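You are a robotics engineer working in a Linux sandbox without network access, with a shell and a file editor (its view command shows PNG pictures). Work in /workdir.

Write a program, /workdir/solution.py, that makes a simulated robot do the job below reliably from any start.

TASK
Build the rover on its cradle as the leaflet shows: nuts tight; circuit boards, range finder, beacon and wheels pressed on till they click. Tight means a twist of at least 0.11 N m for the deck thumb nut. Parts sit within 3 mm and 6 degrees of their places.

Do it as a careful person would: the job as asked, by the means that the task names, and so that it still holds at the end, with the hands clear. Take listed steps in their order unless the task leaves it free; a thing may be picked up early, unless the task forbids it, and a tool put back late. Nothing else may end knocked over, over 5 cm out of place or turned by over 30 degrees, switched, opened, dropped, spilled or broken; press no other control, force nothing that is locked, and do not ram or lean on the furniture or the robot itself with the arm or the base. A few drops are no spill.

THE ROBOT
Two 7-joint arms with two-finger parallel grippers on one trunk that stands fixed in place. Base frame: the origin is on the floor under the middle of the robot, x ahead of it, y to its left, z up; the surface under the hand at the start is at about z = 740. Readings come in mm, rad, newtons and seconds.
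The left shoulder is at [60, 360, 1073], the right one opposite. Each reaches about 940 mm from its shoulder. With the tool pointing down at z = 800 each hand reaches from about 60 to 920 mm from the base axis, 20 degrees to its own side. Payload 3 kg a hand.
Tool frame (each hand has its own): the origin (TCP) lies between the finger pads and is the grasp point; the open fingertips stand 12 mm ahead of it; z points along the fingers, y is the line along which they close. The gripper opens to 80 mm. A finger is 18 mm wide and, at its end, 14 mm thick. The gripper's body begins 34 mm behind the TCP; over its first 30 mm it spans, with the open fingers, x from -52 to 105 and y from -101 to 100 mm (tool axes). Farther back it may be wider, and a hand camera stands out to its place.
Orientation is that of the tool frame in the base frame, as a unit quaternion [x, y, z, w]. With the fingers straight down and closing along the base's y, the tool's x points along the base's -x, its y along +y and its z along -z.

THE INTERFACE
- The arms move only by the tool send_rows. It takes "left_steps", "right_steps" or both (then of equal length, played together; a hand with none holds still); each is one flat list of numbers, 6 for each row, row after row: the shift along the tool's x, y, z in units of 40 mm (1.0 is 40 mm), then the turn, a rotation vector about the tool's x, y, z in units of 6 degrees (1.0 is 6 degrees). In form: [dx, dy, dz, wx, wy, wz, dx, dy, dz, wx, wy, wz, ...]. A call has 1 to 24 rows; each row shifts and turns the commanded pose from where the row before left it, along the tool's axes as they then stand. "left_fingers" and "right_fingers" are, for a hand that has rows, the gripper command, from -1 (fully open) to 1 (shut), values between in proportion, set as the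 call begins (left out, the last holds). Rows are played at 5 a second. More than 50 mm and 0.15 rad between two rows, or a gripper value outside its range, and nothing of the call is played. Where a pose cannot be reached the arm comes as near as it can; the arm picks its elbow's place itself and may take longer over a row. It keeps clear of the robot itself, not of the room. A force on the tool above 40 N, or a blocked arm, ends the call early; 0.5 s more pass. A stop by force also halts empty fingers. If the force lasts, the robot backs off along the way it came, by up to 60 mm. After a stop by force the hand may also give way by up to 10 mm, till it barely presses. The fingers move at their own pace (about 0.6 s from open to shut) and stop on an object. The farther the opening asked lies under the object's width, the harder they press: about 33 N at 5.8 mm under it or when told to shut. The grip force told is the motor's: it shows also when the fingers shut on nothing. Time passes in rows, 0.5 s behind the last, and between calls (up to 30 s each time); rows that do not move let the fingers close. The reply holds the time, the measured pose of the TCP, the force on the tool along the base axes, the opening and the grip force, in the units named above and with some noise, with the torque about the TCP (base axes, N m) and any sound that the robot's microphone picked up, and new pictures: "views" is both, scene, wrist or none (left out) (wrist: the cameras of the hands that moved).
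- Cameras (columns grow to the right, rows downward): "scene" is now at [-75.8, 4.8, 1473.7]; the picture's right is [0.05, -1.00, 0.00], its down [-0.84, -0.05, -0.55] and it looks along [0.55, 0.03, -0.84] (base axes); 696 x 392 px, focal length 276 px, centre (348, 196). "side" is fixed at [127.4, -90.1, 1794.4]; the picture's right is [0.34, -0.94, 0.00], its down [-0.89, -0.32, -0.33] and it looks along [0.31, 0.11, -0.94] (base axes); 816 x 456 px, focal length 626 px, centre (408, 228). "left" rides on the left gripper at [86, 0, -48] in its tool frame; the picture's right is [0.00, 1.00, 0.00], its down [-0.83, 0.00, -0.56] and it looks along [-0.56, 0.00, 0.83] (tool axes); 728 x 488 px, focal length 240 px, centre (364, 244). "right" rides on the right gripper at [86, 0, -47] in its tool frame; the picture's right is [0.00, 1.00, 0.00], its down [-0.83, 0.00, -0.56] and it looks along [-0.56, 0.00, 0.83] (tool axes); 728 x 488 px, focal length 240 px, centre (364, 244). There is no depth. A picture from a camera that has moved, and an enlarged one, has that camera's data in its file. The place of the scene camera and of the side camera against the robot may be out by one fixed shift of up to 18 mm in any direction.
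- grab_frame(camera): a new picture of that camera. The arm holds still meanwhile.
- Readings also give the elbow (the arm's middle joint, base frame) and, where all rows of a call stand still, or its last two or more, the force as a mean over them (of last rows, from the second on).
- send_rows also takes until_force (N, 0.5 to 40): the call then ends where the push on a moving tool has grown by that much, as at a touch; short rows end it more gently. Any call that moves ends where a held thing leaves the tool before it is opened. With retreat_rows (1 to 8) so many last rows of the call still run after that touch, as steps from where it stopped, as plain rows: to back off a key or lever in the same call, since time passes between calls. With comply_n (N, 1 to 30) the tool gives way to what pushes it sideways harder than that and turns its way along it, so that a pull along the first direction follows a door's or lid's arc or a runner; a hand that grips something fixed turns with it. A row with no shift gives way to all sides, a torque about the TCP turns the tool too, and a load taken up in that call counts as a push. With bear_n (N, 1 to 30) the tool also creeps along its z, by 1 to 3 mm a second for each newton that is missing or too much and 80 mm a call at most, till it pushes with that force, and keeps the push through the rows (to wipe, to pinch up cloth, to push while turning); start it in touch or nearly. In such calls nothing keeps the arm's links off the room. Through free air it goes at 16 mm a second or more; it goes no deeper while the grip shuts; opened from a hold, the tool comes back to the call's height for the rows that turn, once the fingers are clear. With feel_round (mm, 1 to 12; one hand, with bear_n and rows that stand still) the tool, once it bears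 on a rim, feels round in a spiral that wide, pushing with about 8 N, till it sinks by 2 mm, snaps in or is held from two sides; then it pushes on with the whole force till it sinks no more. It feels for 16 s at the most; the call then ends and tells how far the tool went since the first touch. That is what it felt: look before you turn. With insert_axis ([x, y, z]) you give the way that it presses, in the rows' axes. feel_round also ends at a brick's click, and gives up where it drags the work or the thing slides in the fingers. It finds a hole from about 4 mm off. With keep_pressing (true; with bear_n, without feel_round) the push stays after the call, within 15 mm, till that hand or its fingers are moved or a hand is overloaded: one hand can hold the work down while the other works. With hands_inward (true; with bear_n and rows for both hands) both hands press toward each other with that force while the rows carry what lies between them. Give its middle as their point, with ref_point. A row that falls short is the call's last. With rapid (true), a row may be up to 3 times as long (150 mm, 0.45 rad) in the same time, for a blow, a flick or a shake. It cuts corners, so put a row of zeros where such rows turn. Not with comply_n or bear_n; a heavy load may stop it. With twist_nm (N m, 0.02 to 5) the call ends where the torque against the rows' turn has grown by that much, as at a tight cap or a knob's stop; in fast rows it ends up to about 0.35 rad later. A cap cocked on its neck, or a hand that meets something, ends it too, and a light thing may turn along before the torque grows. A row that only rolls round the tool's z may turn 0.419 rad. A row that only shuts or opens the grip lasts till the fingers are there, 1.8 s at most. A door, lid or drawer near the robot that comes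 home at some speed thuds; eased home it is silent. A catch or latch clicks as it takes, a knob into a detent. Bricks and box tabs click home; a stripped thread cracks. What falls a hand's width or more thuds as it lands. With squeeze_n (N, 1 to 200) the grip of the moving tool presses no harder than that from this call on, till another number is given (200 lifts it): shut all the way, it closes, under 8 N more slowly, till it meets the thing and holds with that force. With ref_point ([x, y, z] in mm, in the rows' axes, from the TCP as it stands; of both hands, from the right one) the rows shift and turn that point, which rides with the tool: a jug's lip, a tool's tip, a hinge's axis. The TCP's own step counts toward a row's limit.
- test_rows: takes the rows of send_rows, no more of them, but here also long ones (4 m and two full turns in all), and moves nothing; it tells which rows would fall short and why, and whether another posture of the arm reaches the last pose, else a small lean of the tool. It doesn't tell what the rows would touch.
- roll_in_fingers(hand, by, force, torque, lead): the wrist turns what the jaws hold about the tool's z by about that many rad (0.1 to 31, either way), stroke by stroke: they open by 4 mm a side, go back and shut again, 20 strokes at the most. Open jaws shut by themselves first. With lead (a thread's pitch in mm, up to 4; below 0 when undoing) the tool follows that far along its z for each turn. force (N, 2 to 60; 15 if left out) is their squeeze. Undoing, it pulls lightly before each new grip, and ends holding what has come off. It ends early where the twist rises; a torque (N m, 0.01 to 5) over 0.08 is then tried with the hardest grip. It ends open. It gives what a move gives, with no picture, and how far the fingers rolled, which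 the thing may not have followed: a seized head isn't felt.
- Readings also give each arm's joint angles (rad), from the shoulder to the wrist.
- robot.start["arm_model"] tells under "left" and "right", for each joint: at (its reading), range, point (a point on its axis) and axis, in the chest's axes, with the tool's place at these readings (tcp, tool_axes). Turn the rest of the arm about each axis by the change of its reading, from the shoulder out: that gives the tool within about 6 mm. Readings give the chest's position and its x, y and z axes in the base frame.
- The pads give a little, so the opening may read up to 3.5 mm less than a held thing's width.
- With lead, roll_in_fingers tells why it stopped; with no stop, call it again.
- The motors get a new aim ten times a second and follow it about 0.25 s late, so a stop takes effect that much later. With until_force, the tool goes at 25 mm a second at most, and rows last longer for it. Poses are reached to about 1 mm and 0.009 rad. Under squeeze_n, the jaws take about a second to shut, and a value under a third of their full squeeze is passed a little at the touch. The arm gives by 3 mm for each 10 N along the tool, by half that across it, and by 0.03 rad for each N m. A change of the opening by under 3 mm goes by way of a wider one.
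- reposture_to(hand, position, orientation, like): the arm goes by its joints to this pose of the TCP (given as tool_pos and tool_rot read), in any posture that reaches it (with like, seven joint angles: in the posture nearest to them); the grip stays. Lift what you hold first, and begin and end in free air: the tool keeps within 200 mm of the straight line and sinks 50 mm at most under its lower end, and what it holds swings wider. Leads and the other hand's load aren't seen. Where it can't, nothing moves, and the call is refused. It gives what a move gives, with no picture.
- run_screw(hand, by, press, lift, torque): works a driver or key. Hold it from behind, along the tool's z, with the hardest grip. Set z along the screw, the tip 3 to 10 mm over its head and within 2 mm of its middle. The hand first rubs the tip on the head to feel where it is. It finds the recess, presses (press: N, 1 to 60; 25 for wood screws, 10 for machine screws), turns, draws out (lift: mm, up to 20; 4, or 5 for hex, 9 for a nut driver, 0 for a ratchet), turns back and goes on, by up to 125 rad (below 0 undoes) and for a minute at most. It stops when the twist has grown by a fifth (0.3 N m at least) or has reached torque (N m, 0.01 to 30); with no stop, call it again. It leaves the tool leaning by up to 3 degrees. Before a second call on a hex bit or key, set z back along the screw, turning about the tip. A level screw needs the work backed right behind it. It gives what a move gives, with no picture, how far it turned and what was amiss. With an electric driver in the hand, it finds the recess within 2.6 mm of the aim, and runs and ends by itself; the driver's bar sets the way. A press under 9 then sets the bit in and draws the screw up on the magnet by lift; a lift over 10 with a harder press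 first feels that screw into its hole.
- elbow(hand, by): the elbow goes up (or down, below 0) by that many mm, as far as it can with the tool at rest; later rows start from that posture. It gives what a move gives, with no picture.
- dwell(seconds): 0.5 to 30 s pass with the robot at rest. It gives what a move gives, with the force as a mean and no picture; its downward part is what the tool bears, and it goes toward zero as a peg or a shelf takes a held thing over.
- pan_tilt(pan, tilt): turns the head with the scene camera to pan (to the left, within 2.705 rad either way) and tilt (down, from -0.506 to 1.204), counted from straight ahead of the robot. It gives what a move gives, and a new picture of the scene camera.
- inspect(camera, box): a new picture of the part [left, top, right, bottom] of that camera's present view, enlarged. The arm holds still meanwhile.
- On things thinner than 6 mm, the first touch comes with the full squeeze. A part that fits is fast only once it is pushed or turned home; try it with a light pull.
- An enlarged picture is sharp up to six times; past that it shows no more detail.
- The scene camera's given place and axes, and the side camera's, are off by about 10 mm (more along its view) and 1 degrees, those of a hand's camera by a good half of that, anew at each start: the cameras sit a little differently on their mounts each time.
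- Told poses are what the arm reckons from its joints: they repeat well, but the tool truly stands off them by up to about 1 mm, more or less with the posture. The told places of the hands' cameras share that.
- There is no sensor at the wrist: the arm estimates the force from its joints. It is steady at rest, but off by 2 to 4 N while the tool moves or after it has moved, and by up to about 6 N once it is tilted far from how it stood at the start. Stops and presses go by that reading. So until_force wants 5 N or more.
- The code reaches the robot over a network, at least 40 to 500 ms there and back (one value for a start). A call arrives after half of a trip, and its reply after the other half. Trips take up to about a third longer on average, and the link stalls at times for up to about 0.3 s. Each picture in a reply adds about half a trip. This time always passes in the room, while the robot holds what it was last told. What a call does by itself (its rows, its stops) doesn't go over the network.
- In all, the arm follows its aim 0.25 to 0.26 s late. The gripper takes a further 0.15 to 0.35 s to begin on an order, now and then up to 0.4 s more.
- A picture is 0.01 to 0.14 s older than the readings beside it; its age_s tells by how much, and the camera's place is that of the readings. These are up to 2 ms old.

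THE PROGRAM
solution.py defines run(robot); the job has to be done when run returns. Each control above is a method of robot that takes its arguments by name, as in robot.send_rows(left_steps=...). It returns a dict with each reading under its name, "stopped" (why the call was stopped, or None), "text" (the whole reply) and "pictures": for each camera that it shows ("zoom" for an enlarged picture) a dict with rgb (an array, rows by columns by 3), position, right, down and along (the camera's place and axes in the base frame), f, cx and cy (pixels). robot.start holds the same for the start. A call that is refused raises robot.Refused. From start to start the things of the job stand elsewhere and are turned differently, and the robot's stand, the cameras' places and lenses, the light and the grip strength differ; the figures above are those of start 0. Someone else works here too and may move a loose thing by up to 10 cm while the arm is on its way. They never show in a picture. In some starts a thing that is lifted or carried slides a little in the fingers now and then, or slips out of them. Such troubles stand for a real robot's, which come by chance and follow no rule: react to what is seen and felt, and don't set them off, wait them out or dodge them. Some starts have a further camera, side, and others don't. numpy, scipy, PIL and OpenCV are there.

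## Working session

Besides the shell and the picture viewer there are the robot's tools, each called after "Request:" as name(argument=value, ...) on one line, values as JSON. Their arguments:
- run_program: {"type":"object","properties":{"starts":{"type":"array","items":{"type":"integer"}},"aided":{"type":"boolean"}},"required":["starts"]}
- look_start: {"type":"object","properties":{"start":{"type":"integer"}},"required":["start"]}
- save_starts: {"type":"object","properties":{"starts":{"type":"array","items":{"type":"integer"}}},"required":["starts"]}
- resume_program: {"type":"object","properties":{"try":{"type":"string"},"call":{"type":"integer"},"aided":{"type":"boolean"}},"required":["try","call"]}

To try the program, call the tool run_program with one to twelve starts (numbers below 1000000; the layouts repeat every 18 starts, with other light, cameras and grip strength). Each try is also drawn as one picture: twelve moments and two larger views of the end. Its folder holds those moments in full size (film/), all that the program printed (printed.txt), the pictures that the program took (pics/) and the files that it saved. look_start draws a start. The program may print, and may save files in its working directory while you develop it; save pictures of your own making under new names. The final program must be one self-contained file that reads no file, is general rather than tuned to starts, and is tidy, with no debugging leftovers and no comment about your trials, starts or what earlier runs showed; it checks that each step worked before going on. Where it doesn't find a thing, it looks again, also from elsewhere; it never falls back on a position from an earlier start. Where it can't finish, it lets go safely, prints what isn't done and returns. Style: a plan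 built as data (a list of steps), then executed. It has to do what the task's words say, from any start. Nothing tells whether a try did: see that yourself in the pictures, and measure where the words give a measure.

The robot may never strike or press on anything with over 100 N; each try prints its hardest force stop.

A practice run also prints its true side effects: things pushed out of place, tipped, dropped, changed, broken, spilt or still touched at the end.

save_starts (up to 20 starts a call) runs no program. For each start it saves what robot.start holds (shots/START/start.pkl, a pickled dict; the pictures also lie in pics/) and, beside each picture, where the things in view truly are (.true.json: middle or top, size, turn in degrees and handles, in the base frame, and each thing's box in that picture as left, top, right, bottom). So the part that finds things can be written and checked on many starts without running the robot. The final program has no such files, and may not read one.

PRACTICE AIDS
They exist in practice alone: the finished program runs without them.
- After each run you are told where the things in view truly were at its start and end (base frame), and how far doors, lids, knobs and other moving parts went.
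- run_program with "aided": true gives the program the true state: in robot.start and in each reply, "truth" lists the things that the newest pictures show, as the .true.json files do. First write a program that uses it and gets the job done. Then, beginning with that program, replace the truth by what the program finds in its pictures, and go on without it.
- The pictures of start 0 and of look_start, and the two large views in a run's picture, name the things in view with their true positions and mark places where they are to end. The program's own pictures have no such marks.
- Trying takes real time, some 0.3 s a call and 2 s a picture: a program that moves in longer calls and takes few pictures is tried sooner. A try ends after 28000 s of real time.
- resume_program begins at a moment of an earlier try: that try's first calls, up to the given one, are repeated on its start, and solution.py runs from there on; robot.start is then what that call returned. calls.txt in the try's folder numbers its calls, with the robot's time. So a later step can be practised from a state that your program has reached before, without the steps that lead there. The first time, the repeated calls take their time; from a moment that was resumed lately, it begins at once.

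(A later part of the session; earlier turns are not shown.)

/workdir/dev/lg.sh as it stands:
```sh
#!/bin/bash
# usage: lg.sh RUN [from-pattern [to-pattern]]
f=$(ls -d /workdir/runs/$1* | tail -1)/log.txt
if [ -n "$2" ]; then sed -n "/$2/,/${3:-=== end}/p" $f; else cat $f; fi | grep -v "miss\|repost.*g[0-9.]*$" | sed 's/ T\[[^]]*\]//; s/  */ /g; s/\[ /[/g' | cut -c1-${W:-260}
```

View /workdir/v/ov.png

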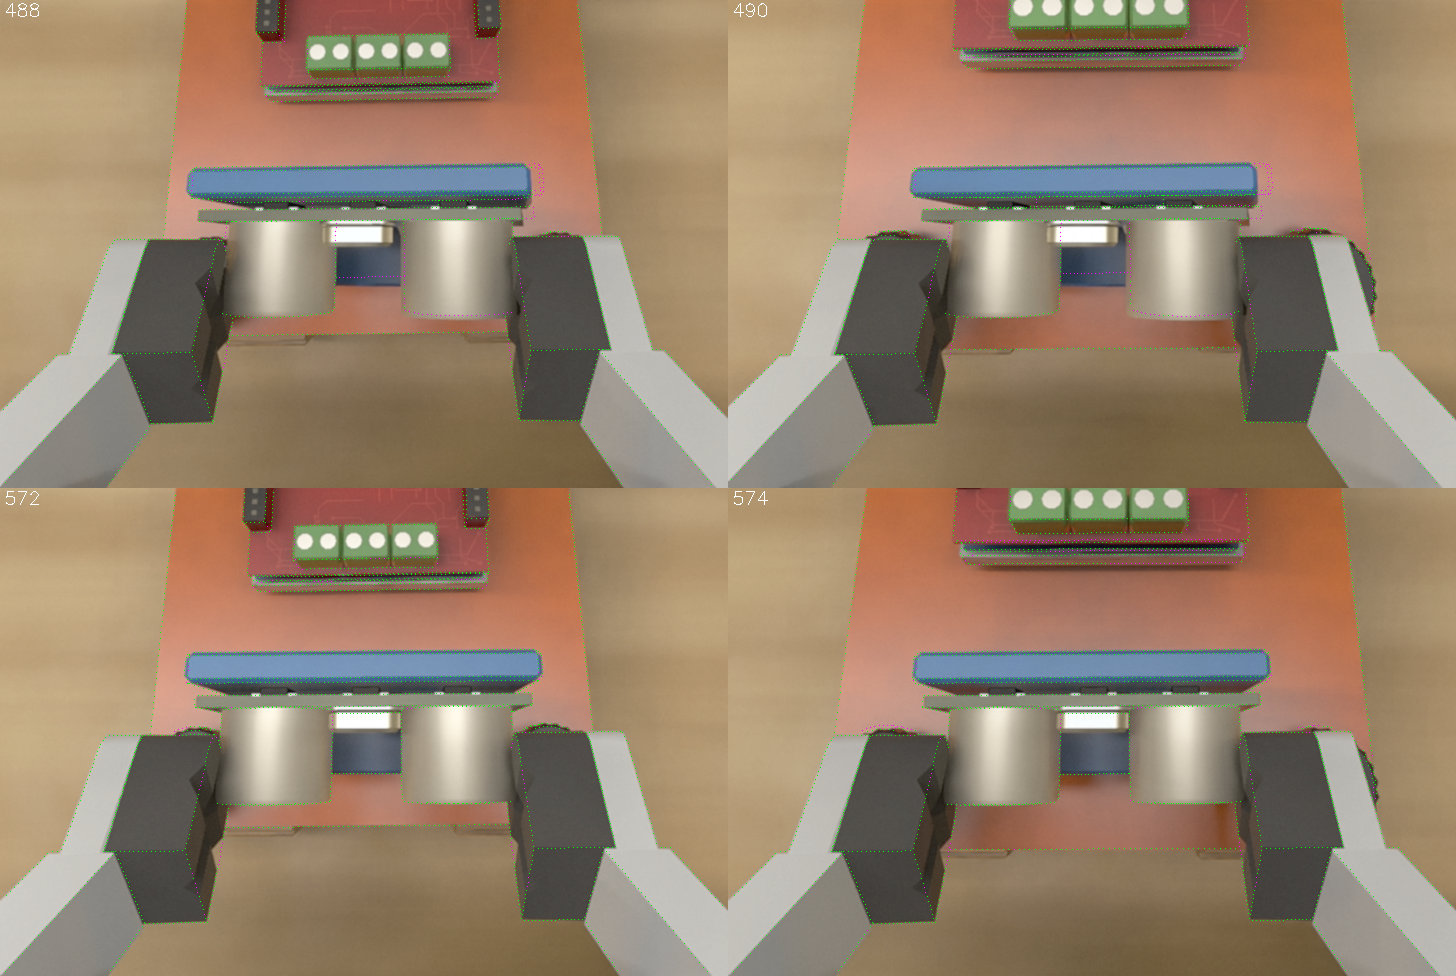

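```bash
cd /workdir; F='refit \(chassis\|deck\)\|rover v\|spot \(deck\|wheel\|shield\|battery\|controller\|nut\)'; W=200 dev/lg.sh 018_start124 "=== left motor" "^#70" | grep -v "$F" | head -40; echo ......; W=200 dev/lg.sh 018_start124 "=== front right spacer" "=== deck" | grep -v "$F" | head -70
```

```text
=== left motor after call 46 real 195s cpu 23s
 plan right motor direct=True c=5.0 w=19.0 take [534. 99.01 771.44] [178. -14.3 0.7] leave [612.16 -10.27 798.47] [179.9 -15.2 -0. ] q=[0.56 0.66 -0. 1.94 -0.43 0.34 -2.2 ] 0.5s
 plan right motor direct=False c=0.5 w=19.0 take [536.21 -198.03 768.63] [180. 0. 0.2] leave [582.94 -343.82 768.63] [180. 0. -45.] q=[0.03 0.51 0. 2.28 0. 0.35 -2.33] 0.3s
#48 77s send_r r 1 {'right_fingers': 0.35} -> [534.1, 102.9, 881.1] F[3.6, 1.3, 1.7] w26.0 g0.2
 spot motor v[49] | 0.55 [532. 98.15 758.3 ] [-0.3 -0.7 0.1]
 plan right motor direct=True c=1.0 w=19.0 take [535.46 97.35 768.63] [180. 0. -11.9] leave [615.02 -10.28 796.25] [179.9 -0.2 -0. ] q=[0.56 0.71 -0. 1.78 -0. 0.65 -2.57] 0.5s
#50 80s send_r r 4 -> [534.6, 97.5, 809.2] F[1.8, -0.1, 1.3] w26.0 g0.0
 refit motor v[49, 51] s=0.55 d=[0.1 -0.03 0.45] [-0.1 0.1 -0. ]
#52 81s send_r r 1 -> [536.1, 96.8, 791.6] F[2.9, -0.8, 1.7] w26.0 g0.0
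#53 82s send_r r 1 {'until_force': 8} -> [535.8, 97.2, 781.9] F[0.5, -0.6, 0.7] w26.0 g0.1 STOP<row 1 (right hand): the force on the tool changed by as much as was asked>
 !! TROUBLE the fingers came down on something
#54 84s send_r r 4 -> [535.7, 97.2, 864.3] F[2.0, 0.9, -0.5] w26.0 g0.0
 plan left motor direct=True c=8.2 w=19.0 take [530.05 98.15 768.65] [180. -40. 0.1] leave [607.95 -10.27 796.26] [179.9 -40.2 0. ] q=[0.58 0.69 -0. 1.88 -1.69 0.36 -0.98] 0.3s
 plan right motor direct=False c=0.7 w=19.0 take [536.21 -198.03 768.63] [180. 0. 0.2] leave [582.94 -343.82 768.63] [180. 0. -45.] q=[0.03 0.51 0. 2.28 0. 0.35 -2.33] 0.3s
#57 93s send_r l 1 {'left_fingers': 0.35} -> [529.9, 98.5, 878.6] F[-1.4, 0.4, 0.6] w25.5 g0.0
 spot motor v[58] | 0.57 [532.38 99.37 759.04] [0.7 0.7 -0.1]
 plan left motor direct=True c=6.1 w=19.0 take [533.59 99.37 770.56] [180. -20. -0.1] leave [611.25 -10.27 798.18] [179.9 -20.2 -0. ] q=[0.57 0.68 -0. 1.91 -0.66 0.31 -1.96] 0.4s
 spot motor v[60] | 0.57 [532.66 99.31 758.69] [0.8 -0.6 -0.1]
 refit motor v[58, 60] s=0.64 d=[-0.11 -0.01 -0.04] [-0.3 -0.3 -0. ]
 plan right motor direct=True c=7.7 w=19.0 take [532.9 99.3 770.2] [180. -25. -0.1] leave [610.36 -10.27 797.81] [179.9 -25.2 0. ] q=[0.52 0.66 -0. 1.95 -1. 0.26 -1.68] 0.4s
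 spot motor v[63] | 0.56 [532.32 97.99 758.76] [0.7 -0.8 -0.3]
 refit motor v[58, 60, 63] s=0.52 d=[0.22 1.31 0.07] [0.3 -0.2 0.2]
#64 107s send_r r 3 -> [533.2, 100.3, 810.5] F[3.0, -0.9, 1.7] w26.0 g0.1
 refit motor v[58, 60, 63, 65] s=0.48 d=[-0.02 -0.98 0.13] [0.2 0. -0. ]
#66 110s send_r r 1 -> [532.3, 98.7, 792.5] F[2.5, -1.5, -0.9] w26.0 g0.0
#67 111s send_r r 1 {'until_force': 8} -> [532.1, 98.2, 771.3] F[3.2, 0.0, 0.2] w26.0 g0.0
#68 112s send_r r 1 {'right_fingers': 1.0} -> [532.0, 98.2, 771.4] F[3.7, -0.1, -0.2] w18.2 g42.8
#69 114s send_r r 3 -> [532.3, 97.7, 830.3] F[2.4, -0.6, 0.4] w18.2 g43.0
......
=== front right spacer after call 168 real 632s cpu 54s
 plan right spacer direct=False c=3.1 w=12 take [711.22 33.17 756.38] [180. 6.8 177. ] leave [579.58 -358.15 764.27] [180. 5. 135.] q=[-0.01 0.51 -0. 2.32 -0.25 0.25 1.01] 0.6s
#171 264s send_r r 8 {'right_fingers': 0.52} -> [711.3, 33.4, 866.4] F[2.6, 1.5, -0.1] w18.5 g0.2
 spot spacer v[172] | 0.47 [711.86 32.15 746.88] [99.4 84.9 -84.1]
 plan NONE spacer [712.07 32.17 745.29] [-0. 89. -3.3]
 !! TROUBLE no grip is within reach
 plan NONE spacer [712.07 32.17 745.29] [-0. 89. -3.3]
#175 275s send_r l 1 {'left_fingers': -1.0} -> [711.9, 32.3, 855.2] F[0.1, 0.3, 0.4] w80.1 g0.1
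 spot spacer v[176] | 0.60 [713.34 33.98 746.09] [55.1 85.7 52.3]
 plan left spacer direct=False c=2.1 w=12 take [711.88 34.08 756.47] [180. 7.4 177.2] leave [499.62 -208.13 764.27] [180. 5. 135.] q=[0.91 0.91 -0. 1.52 -0.02 0.62 0.14] 0.6s
#178 279s send_r l 1 {'left_fingers': 0.52} -> [712.4, 33.9, 866.7] F[-2.2, 1.1, -0.2] w19.3 g0.1
 spot spacer v[179] | 0.52 [713.05 33.49 746.46] [65.2 86.9 61.8]
 plan left spacer direct=False c=2.9 w=12 take [711.92 33.57 756.31] [180. 6.4 176.4] leave [499.62 -208.13 764.27] [180. 5. 135.] q=[0.91 0.91 -0. 1.52 -0.02 0.62 0.14] 0.6s
#180 281s send_r l 3 -> [711.8, 34.1, 796.2] F[-0.7, 0.2, 0.8] w19.3 g0.0
 refit spacer v[179, 181] s=0.54 d=[0.82 0.1 -0.57] [2.2 0.3 0.2]
#182 283s send_r l 1 -> [712.8, 33.7, 777.5] F[0.3, 0.8, 1.0] w19.3 g0.0
#183 284s send_r l 1 {'until_force': 8} -> [712.1, 33.7, 756.0] F[-0.1, -0.1, 1.4] w19.3 g0.1
#184 285s send_r l 1 {'left_fingers': 1.0} -> [712.1, 33.8, 756.0] F[-0.1, -0.1, 1.4] w10.1 g43.0
#185 287s send_r l 3 -> [712.2, 33.8, 815.2] F[-0.6, 1.8, 0.9] w10.1 g42.7
#188 292s send_r l 2 -> [497.8, -208.6, 784.9] F[-0.8, 0.2, 0.9] w10.1 g43.2
 refit spacer v[189] s=0.57 d=[-0.46 0.49 0.6 ] [0. 0.1 -0.1]
 refit spacer v[189] s=0.57 d=[-0.59 0.62 0.71] [0.2 0. -0. ]
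#190 296s send_r l 14 {'until_force': 6} -> [498.9, -208.2, 763.7] F[0.4, 1.2, -0.2] w10.1 g42.6 STOP<row 13 (left hand): the force on the tool changed by as much as was asked>
#191 297s send_r l 1 {'left_fingers': 0.57} -> [498.9, -208.2, 763.7] F[0.3, 1.1, -0.6] w17.1 g0.1
#192 298s send_r l 2 -> [499.5, -207.8, 808.5] F[0.5, 0.3, 1.0] w17.1 g0.1
 plan right spacer direct=False c=0.6 w=22 take [499.66 -208.89 761.92] [-180. 0. -134.8] leave [580.26 -358.82 761.91] [-180. 0. -135.] q=[0. 0.52 0. 2.29 0. 0.33 -0.78] 0.5s
#195 305s send_r r 1 {'right_fingers': 0.28} -> [499.9, -208.6, 872.0] F[2.6, -0.6, -0.1] w28.6 g0.0
 spot spacer v[196] | 0.62 [498.13 -210.78 753.65] [-123.2 88.5 11.5]
 plan right spacer direct=False c=0.4 w=22 take [498.04 -210.69 762.07] [-179.2 0. -135.2] leave [580.26 -358.82 761.91] [-180. 0. -135.] q=[0. 0.52 0. 2.29 0. 0.33 -0.78] 0.6s
#197 308s send_r r 3 -> [497.4, -210.0, 801.8] F[2.2, -1.2, -0.5] w28.6 g0.0
 refit spacer v[196, 198] s=0.67 d=[-0.06 0.12 0.06] [0.7 0.3 0.3]
#199 309s send_r r 1 -> [497.4, -210.4, 784.0] F[1.4, 0.0, -0.8] w28.6 g0.0
#200 311s send_r r 1 {'until_force': 8} -> [498.2, -210.9, 763.0] F[1.1, 0.3, 1.3] w28.6 g0.2
#201 312s send_r r 1 {'right_fingers': 1.0} -> [498.2, -211.1, 763.0] F[1.3, 0.1, 0.9] w22.1 g43.6
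#202 313s send_r r 3 -> [497.8, -210.3, 822.7] F[3.5, 0.0, 0.8] w22.1 g43.1
#204 316s send_r r 2 -> [579.9, -359.1, 782.9] F[2.7, 1.0, -0.8] w22.1 g42.7
 refit spacer v[205] s=0.65 d=[0.67 0.67 -0.18] [0.2 0.3 -0.2]
 refit spacer v[205] s=0.67 d=[0.74 0.75 -0.26] [1.3 -0.1 0.3]
#206 320s send_r r 13 {'until_force': 6} -> [578.7, -359.1, 762.3] F[3.1, 0.7, 0.2] w22.1 g43.2 STOP<row 13 (right hand): the force on the tool changed by as much as was asked>
#207 321s send_r r 1 {'right_fingers': 0.32} -> [578.7, -359.1, 762.3] F[3.5, 0.7, -0.7] w27.2 g0.2
#208 322s send_r r 2 -> [578.8, -359.4, 807.1] F[1.7, 0.4, 1.5] w27.2 g0.0
 plan right spacer direct=True c=2.0 w=12 take [584.82 -363.61 763.97] [180. 35.1 -44.9] leave [494.12 -86.07 794.09] [179.9 -54.9 -14.9] q=[0.73 0.46 -0. 2.36 -1.92 0.82 -0.37] 0.6s
#210 327s send_r r 1 {'right_fingers': 0.52} -> [584.9, -363.5, 874.3] F[1.7, 1.2, -1.7] w19.0 g0.1
 spot spacer v[211] | 0.57 [579.55 -358.77 753.38] [-3.5 88.9 131.6]
 plan right spacer direct=True c=2.0 w=12 take [584.97 -364.17 763.82] [180. 36.1 -44.9] leave [494.12 -86.07 794.09] [179.9 -54.9 -14.9] q=[0.73 0.46 -0. 2.36 -1.92 0.82 -0.37] 0.5s
#212 330s send_r r 3 -> [585.1, -364.3, 803.6] F[3.1, 1.7, -1.0] w19.0 g0.1
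 refit spacer v[211, 213] s=0.68 d=[0.08 -0.04 0.09] [-1.2 0.2 0.1]
#214 331s send_r r 1 -> [584.5, -364.3, 785.9] F[2.1, -0.1, -1.1] w19.0 g0.0
#215 332s send_r r 1 {'until_force': 8} -> [585.4, -364.0, 763.6] F[2.1, 1.6, 0.0] w19.0 g0.2
#216 334s send_r r 1 {'right_fingers': 1.0} -> [585.4, -363.8, 763.7] F[2.2, 1.4, -0.1] w10.4 g43.0
#217 335s send_r r 3 -> [585.6, -364.2, 824.2] F[2.3, 0.9, -2.3] w10.4 g43.1
#220 341s send_r r 1 -> [494.3, -86.0, 865.3] F[4.0, -1.4, 1.4] w10.4 g42.9
 refit spacer v[221] s=0.72 d=[-0.53 0.16 0.69] [-0. 0. -0.1]
 refit spacer v[221] s=0.72 d=[-1.09 0.29 0.94] [0.6 3. -0.1]
#222 343s send_r r 2 -> [496.8, -88.4, 832.1] F[3.8, -0.8, 1.4] w10.4 g42.9
 refit spacer v[223] s=0.72 d=[-0.01 -0.01 0.04] [-0. 0. -0.1]
 refit spacer v[223] s=0.72 d=[-0.58 0.14 0.28] [0.7 3.1 -0.2]
#224 344s send_r r 1 -> [495.5, -88.5, 829.6] F[2.1, -0.2, 0.6] w10.4 g42.8
#225 349s send_r r 20 {'until_force': 8} -> [495.7, -88.2, 795.2] F[3.5, 0.2, 1.8] w10.4 g43.0 STOP<row 20 (right hand): the force on the tool changed by as much as was asked>
 short 1.25 off [-0.13 0.11 -0.04] [-0. -0.3 0.3]
#226 351s send_r r 1 {'right_fingers': 0.57} -> [495.3, -88.3, 795.2] F[2.9, 0.1, 1.8] w17.4 g0.0
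#227 352s send_r r 2 -> [494.9, -88.2, 840.1] F[3.6, -0.6, 2.0] w17.4 g0.0
 refit spacer v[228] s=0.77 d=[-0.3 -0. 1.42] [-0.1 -0.6 0. ]
#229 353s send_r r 2 -> [495.3, -88.7, 866.1] F[4.4, -1.5, 1.2] w17.4 g0.0
 SEATED [-0.3 -0. 1.42] [-0.1 -0.6 -0. ]
=== deck after call 229 real 838s cpu 64s
```

```bash
cd /workdir; F='refit \(chassis\|deck\)\|rover v\|spot \(deck\|wheel\|shield\|battery\|controller\|nut\|motor\|finder\)'; W=170 dev/lg.sh 018_start131 "=== rear right spacer" "^#150" | grep -v "$F\|spot beacon" | head -30; echo ......; W=170 dev/lg.sh 018_start132 "=== beacon" "=== range" | grep -v "$F\|spot spacer" | head -64
```

```text
=== rear right spacer after call 106 real 402s cpu 38s
 plan right spacer direct=True c=0.9 w=12 take [517.41 125.44 769.81] [-175.2 4.8 -13. ] leave [655.65 -189.92 796.93] [179.8 -0.3 -0.2] q=[0.28 0.63 -0. 1.94 -0.01 0.57 
 plan right spacer direct=True c=0.5 w=12 take [373.79 127.73 761.77] [180. 0.4 -10.5] leave [654.69 -189.92 796.88] [179.8 -5.3 -0.2] q=[0.28 0.61 -0. 2.01 -0.07 0.44 -2
 plan right spacer direct=True c=1.1 w=12 take [542.37 230.2 761.31] [180. 0. 31.2] leave [655.65 -189.92 796.93] [179.8 -0.3 -0.2] q=[0.28 0.63 -0. 1.94 -0.01 0.57 -2.85
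#108 159s send_r r 8 {'right_fingers': 0.52} -> [515.6, 116.0, 879.8] F[3.0, 0.7, 1.2] w19.0 g0.0
 spot spacer v[109]
 spot spacer v[110]
 !! TROUBLE the part is not where it was
#120 177s send_r r 1 {'right_fingers': -1.0} -> [549.4, -439.2, 1071.4] F[1.2, 1.4, -0.1] w79.9 g0.1
 spot spacer v[114, 115] | 0.46 [373.75 127.83 752.14] [1.7 3.3 4.8] | 0.43 [542.59 230.44 750.93] [-0.1 -0.5 7.2] | 0.42 [516.68 126.52 758.87] [5.9 3. 1.3]
 plan left spacer direct=True c=0.8 w=12 take [516.37 125.67 770.41] [-175.3 -0.3 -16.6] leave [654.78 -190.58 799.16] [180. -5. 0.1] q=[0.76 1.28 -0. 0.73 -0.07 1.08 -2.
 plan right spacer direct=True c=0.8 w=12 take [373.75 127.83 761.88] [-180. 0. -145.2] leave [655.74 -190.58 799.2 ] [-180. 0. -179.9] q=[0.28 0.62 -0. 1.94 0. 0.58 0.27
 plan right spacer direct=True c=1.3 w=12 take [542.59 230.44 761.88] [-180. 0. -142.8] leave [655.74 -190.58 799.2 ] [-180. 0. -179.9] q=[0.28 0.62 -0. 1.94 0. 0.58 0.27
#128 203s send_r l 1 {'left_fingers': 0.52} -> [513.6, 117.2, 879.9] F[-0.7, -1.0, -0.7] w19.2 g0.2
 spot spacer v[129]
 spot spacer v[130]
 !! TROUBLE the part is not where it was
#132 212s send_r l 1 {'left_fingers': -1.0} -> [549.3, 138.1, 1071.5] F[-0.3, -0.9, -1.2] w79.7 g0.1
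 spot spacer v[134, 135] | 0.44 [542.65 230.81 751.21] [0.2 -0. 7.2] | 0.42 [516.85 126.9 759.18] [6.1 3.2 0.4] | 0.41 [373.95 128.05 752.44] [1.2 4.7 5.7]
 plan right spacer direct=True c=1.8 w=12 take [517.47 125.74 770.69] [175.1 -4.9 163. ] leave [655.96 -190.4 798.88] [-180. 0. -179.9] q=[0.28 0.62 -0. 1.94 -0. 0.58 0.2
 plan right spacer direct=True c=0.8 w=12 take [373.95 128.05 762.19] [-180. 0. -144.3] leave [655.96 -190.4 798.88] [-180. 0. -179.9] q=[0.28 0.62 -0. 1.94 -0. 0.58 0.27
 plan right spacer direct=True c=1.3 w=12 take [542.65 230.81 762.19] [-180. 0. -142.8] leave [655.96 -190.4 798.88] [-180. 0. -179.9] q=[0.28 0.62 -0. 1.94 -0. 0.58 0.27
#146 245s send_r r 1 {'right_fingers': 0.52} -> [514.6, 117.0, 880.0] F[2.2, 0.0, 0.4] w19.2 g0.1
 spot spacer v[147] | 0.49 [517.35 127.29 759.29] [0.1 0.4 -3.5]
 plan right spacer direct=True c=1.1 w=12 take [517.35 127.29 770.19] [180. 0. 176.5] leave [655.96 -190.4 798.88] [-180. 0. -179.9] q=[0.28 0.62 -0. 1.94 -0. 0.58 0.27] 
#148 248s send_r r 3 -> [517.6, 126.9, 810.9] F[2.3, -0.2, 1.7] w19.2 g0.1
 refit spacer v[147, 149] s=0.54 d=[0.05 -0.19 0.01] [0. 0.5 0.7]
#150 249s send_r r 1 -> [517.1, 127.8, 791.5] F[1.0, 0.7, 1.5] w19.2 g0.2
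......
=== beacon after call 337 real 3363s cpu 71s
 plan left beacon direct=True c=0.6 w=22 take [427.8 136.99 768.12] [180. 0. 47.8] leave [645.16 -51.66 822.46] [180. -0.1 44.5] q=[0.61 0.82 -0. 1.49 -0. 0.83 -1.75] 0.2
#340 1153s send_r l 8 {'left_fingers': 0.28} -> [427.4, 136.5, 878.4] F[-0.3, -0.1, -0.6] w29.0 g0.1
 spot beacon v[341] | 0.57 [427.9 137.1 747.18] [-0.3 -0.7 1.8]
 plan left beacon direct=True c=0.4 w=22 take [427.78 137.14 768.12] [180. 0. 50.8] leave [645.16 -51.66 822.46] [180. -0.1 44.5] q=[0.61 0.82 -0. 1.49 -0. 0.83 -1.75] 0.
#342 1154s send_r l 3 -> [428.4, 138.4, 808.5] F[0.5, 0.9, 0.0] w29.0 g0.1
 refit beacon v[341, 343] s=0.22 d=[0.02 -0.03 0.05] [-0.3 -0.3 -1.6]
 !! TROUBLE the part has moved
#344 1156s send_r l 3 -> [428.0, 137.8, 864.4] F[0.5, -1.5, -1.6] w29.0 g0.1
 plan right beacon direct=True c=0.9 w=22 take [427.8 137.11 768.12] [-180. 0. -115.8] leave [645.16 -51.66 822.46] [-180. 0.1 -135.5] q=[0.48 0.67 0. 1.76 0. 0.7 -0.29] 
#347 1163s send_r r 1 {'right_fingers': 0.28} -> [427.7, 137.3, 878.6] F[-0.9, -0.5, 0.7] w29.1 g0.0
 spot beacon v[348]
 spot beacon v[349] | 0.50 [406.95 34.16 758.91] [179.3 79.2 -64.4]
 plan right beacon direct=False c=2.9 w=22 take [403.83 43.88 767.79] [180. -0.8 -51.7] leave [583.34 -334.38 766.24] [-180. 7. -135.] q=[0.07 0.51 0. 2.32 0.36 0.23 -1.0
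 spot beacon v[351] | 0.51 [406.49 34.46 758.68] [175.8 82.6 -68.9]
 refit beacon v[349, 351] s=0.61 d=[0.16 -0.16 0.38] [-0.6 -0.5 0.3]
 plan NONE beacon [406.65 34.31 760.44] [180. 81.9 -64.4]
 !! TROUBLE no grip is within reach
 plan NONE beacon [406.65 34.31 760.44] [180. 81.9 -64.4]
#354 1175s send_r l 1 {'left_fingers': -1.0} -> [399.1, 49.7, 867.8] F[0.2, -1.0, 1.2] w80.0 g0.0
 spot beacon v[355] | 0.37 [406.08 34.27 759.19] [-167.8 84.7 -52.6]
 plan NONE beacon [405.44 34.01 759.34] [-180. 84.7 -64.7]
 plan left beacon direct=False c=0.5 w=22 take [401.16 43.05 766.41] [180. 0.3 115.3] leave [427.89 -209.89 766.29] [180. -2. 90.] q=[1. 0.84 -0. 1.62 -0.03 0.71 -0.55] 0
 plan right finder direct=False c=1.1 w=48 take [378.58 69.49 776.12] [180. 0. 158.] leave [572.72 -336.51 776.12] [180. 0. 135.] q=[0.05 0.47 0. 2.32 0. 0.35 0.83] 0.2s
#358 1184s send_r r 1 {'right_fingers': -0.38} -> [378.6, 69.8, 886.4] F[0.4, 0.9, 1.5] w55.1 g0.0
 plan right finder direct=False c=1.0 w=42 take [350.3 83.13 760.17] [-180. -0.1 142.9] leave [556.46 -320.25 768.12] [180. 0. 135.] q=[0.08 0.47 0. 2.37 0. 0.3 0.87] 0.2
#361 1188s send_r r 1 {'right_fingers': -0.23} -> [350.8, 83.2, 870.8] F[0.1, -0.2, -0.1] w49.1 g0.0
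 refit finder v[359, 362] s=0.51 d=[-0.3 0.39 0.58] [0.2 0.1 0.1]
 plan right finder direct=False c=1.0 w=42 take [349.85 83.21 760.14] [180. -0. 142.8] leave [556.46 -320.25 768.12] [180. 0. 135.] q=[0.08 0.47 0. 2.37 0. 0.3 0.87] 0.2s
#363 1190s send_r r 3 -> [349.4, 82.9, 799.2] F[1.1, -0.7, -0.3] w49.1 g0.0
 refit finder v[359, 362, 364] s=0.45 d=[0.09 0.01 -0.11] [0.1 0.2 -0. ]
#365 1192s send_r r 1 -> [350.0, 84.0, 782.8] F[0.1, -0.5, 1.3] w49.1 g0.1
#366 1194s send_r r 1 {'until_force': 8} -> [350.4, 83.1, 760.1] F[-1.9, 0.4, 3.1] w49.0 g0.1
#367 1196s send_r r 1 {'right_fingers': 1.0} -> [350.6, 82.8, 760.1] F[-0.5, -0.1, 0.1] w40.7 g38.8
#368 1197s send_r r 3 -> [350.0, 82.6, 820.0] F[0.5, 1.4, 0.4] w40.7 g38.9
#372 1202s send_r r 2 -> [557.1, -321.2, 788.3] F[-0.4, 0.3, -1.0] w40.7 g39.2
 refit finder v[373] s=0.58 d=[0.4 -0.51 -0.3 ] [0. 0.2 -0.2]
 refit finder v[373] s=0.59 d=[0.37 -0.58 -0.36] [0. 0.4 -0.3]
#374 1207s send_r r 13 {'until_force': 6} -> [556.2, -320.6, 768.1] F[-0.3, 0.0, 1.1] w40.7 g38.8 STOP<row 13 (right hand): the force on the tool changed by as much as wa
#375 1208s send_r r 1 {'right_fingers': -0.18} -> [556.1, -320.5, 768.0] F[-0.9, 1.4, -0.2] w46.8 g0.1
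#376 1209s send_r r 2 -> [556.1, -319.7, 813.2] F[1.6, -0.4, -0.8] w46.8 g0.1
 plan left beacon direct=False c=0.5 w=22 take [401.16 43.05 766.41] [180. 0.3 115.3] leave [487.74 -230.35 766.29] [180. -2. 90.] q=[0.95 0.99 -0. 1.33 -0.03 0.85 -0.61]
#379 1216s send_r l 1 {'left_fingers': 0.28} -> [401.2, 43.1, 876.0] F[0.6, -0.2, -0.7] w28.8 g0.1
 spot beacon v[380] | 0.49 [407.31 34.23 758.65] [173.9 81.5 -70.4]
 plan left beacon direct=False c=0.4 w=22 take [402.67 43.8 766.93] [180. 2.8 115.7] leave [487.74 -230.35 766.29] [180. -2. 90.] q=[0.95 0.99 -0. 1.33 -0.03 0.85 -0.61] 
#381 1218s send_r l 3 -> [402.5, 43.7, 807.9] F[-1.5, -1.8, 1.7] w28.8 g0.0
 refit beacon v[380, 382] s=0.54 d=[-0.2 0.45 -0.16] [-1.3 0.2 0.1]
#383 1219s send_r l 1 -> [402.5, 44.6, 788.2] F[-0.3, -0.9, -0.3] w28.8 g0.0
#384 1220s send_r l 1 {'until_force': 8} -> [402.5, 44.0, 766.3] F[-1.2, -0.3, 0.5] w28.8 g0.0
#385 1222s send_r l 1 {'left_fingers': 1.0} -> [402.5, 44.0, 766.2] F[-0.6, 0.2, 0.3] w20.2 g38.5
#386 1223s send_r l 3 -> [402.0, 44.2, 826.1] F[-1.9, 1.0, -1.3] w20.2 g38.7
#389 1228s send_r l 2 -> [488.3, -230.3, 786.6] F[0.0, -0.9, 0.1] w20.2 g38.7
 refit beacon v[390] s=0.59 d=[0.13 -0.5 -0.95] [0.6 0.3 -0.1]
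 refit beacon v[390] s=0.61 d=[0.07 -0.05 -1.21] [2.5 1. -0.3]
#391 1231s send_r l 13 {'until_force': 6} -> [487.7, -230.6, 766.3] F[-0.9, -0.2, -1.0] w20.2 g39.4 STOP<row 13 (left hand): the force on the tool changed by as much as w
#392 1233s send_r l 1 {'left_fingers': 0.32} -> [487.7, -230.6, 766.2] F[-0.3, -0.2, -1.5] w27.2 g0.0
#393 1234s send_r l 2 -> [487.2, -230.2, 812.0] F[1.2, -0.3, -1.0] w27.2 g0.0
 plan right beacon direct=True c=1.9 w=22 take [487.9 -225.14 764.15] [-180. -43. -90.1] leave [646.7 -57.59 816.6 ] [-179.8 50. -75.4] q=[0.3 0.76 0. 1.71 1.12 1.02 -2.3
#396 1241s send_r r 1 {'right_fingers': 0.28} -> [487.9, -225.3, 874.5] F[-1.4, 1.6, 1.5] w28.7 g0.1
 spot beacon v[397] | 0.48 [487.7 -240.22 758.79] [-166.6 81.2 -76.8]
 plan right beacon direct=True c=2.2 w=22 take [487.79 -224.34 764.45] [-180. -48.6 -90.3] leave [646.7 -57.59 816.6 ] [-179.8 50. -75.4] q=[0.3 0.76 0. 1.71 1.12 1.02 -2
#398 1243s send_r r 3 -> [488.2, -224.1, 804.9] F[-0.3, 1.2, 0.5] w28.7 g0.1
 refit beacon v[397, 399] s=0.48 d=[-0.03 -0.1 -0.21] [-0.3 -1. 0.1]
#400 1244s send_r r 1 -> [487.3, -224.7, 786.0] F[0.3, -0.4, 0.2] w28.7 g0.1
```

```bash
cd /workdir; python3 dev/ov.py 018_start131 109 110 129 147 -s 0.7
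```

```text
(no output)
```

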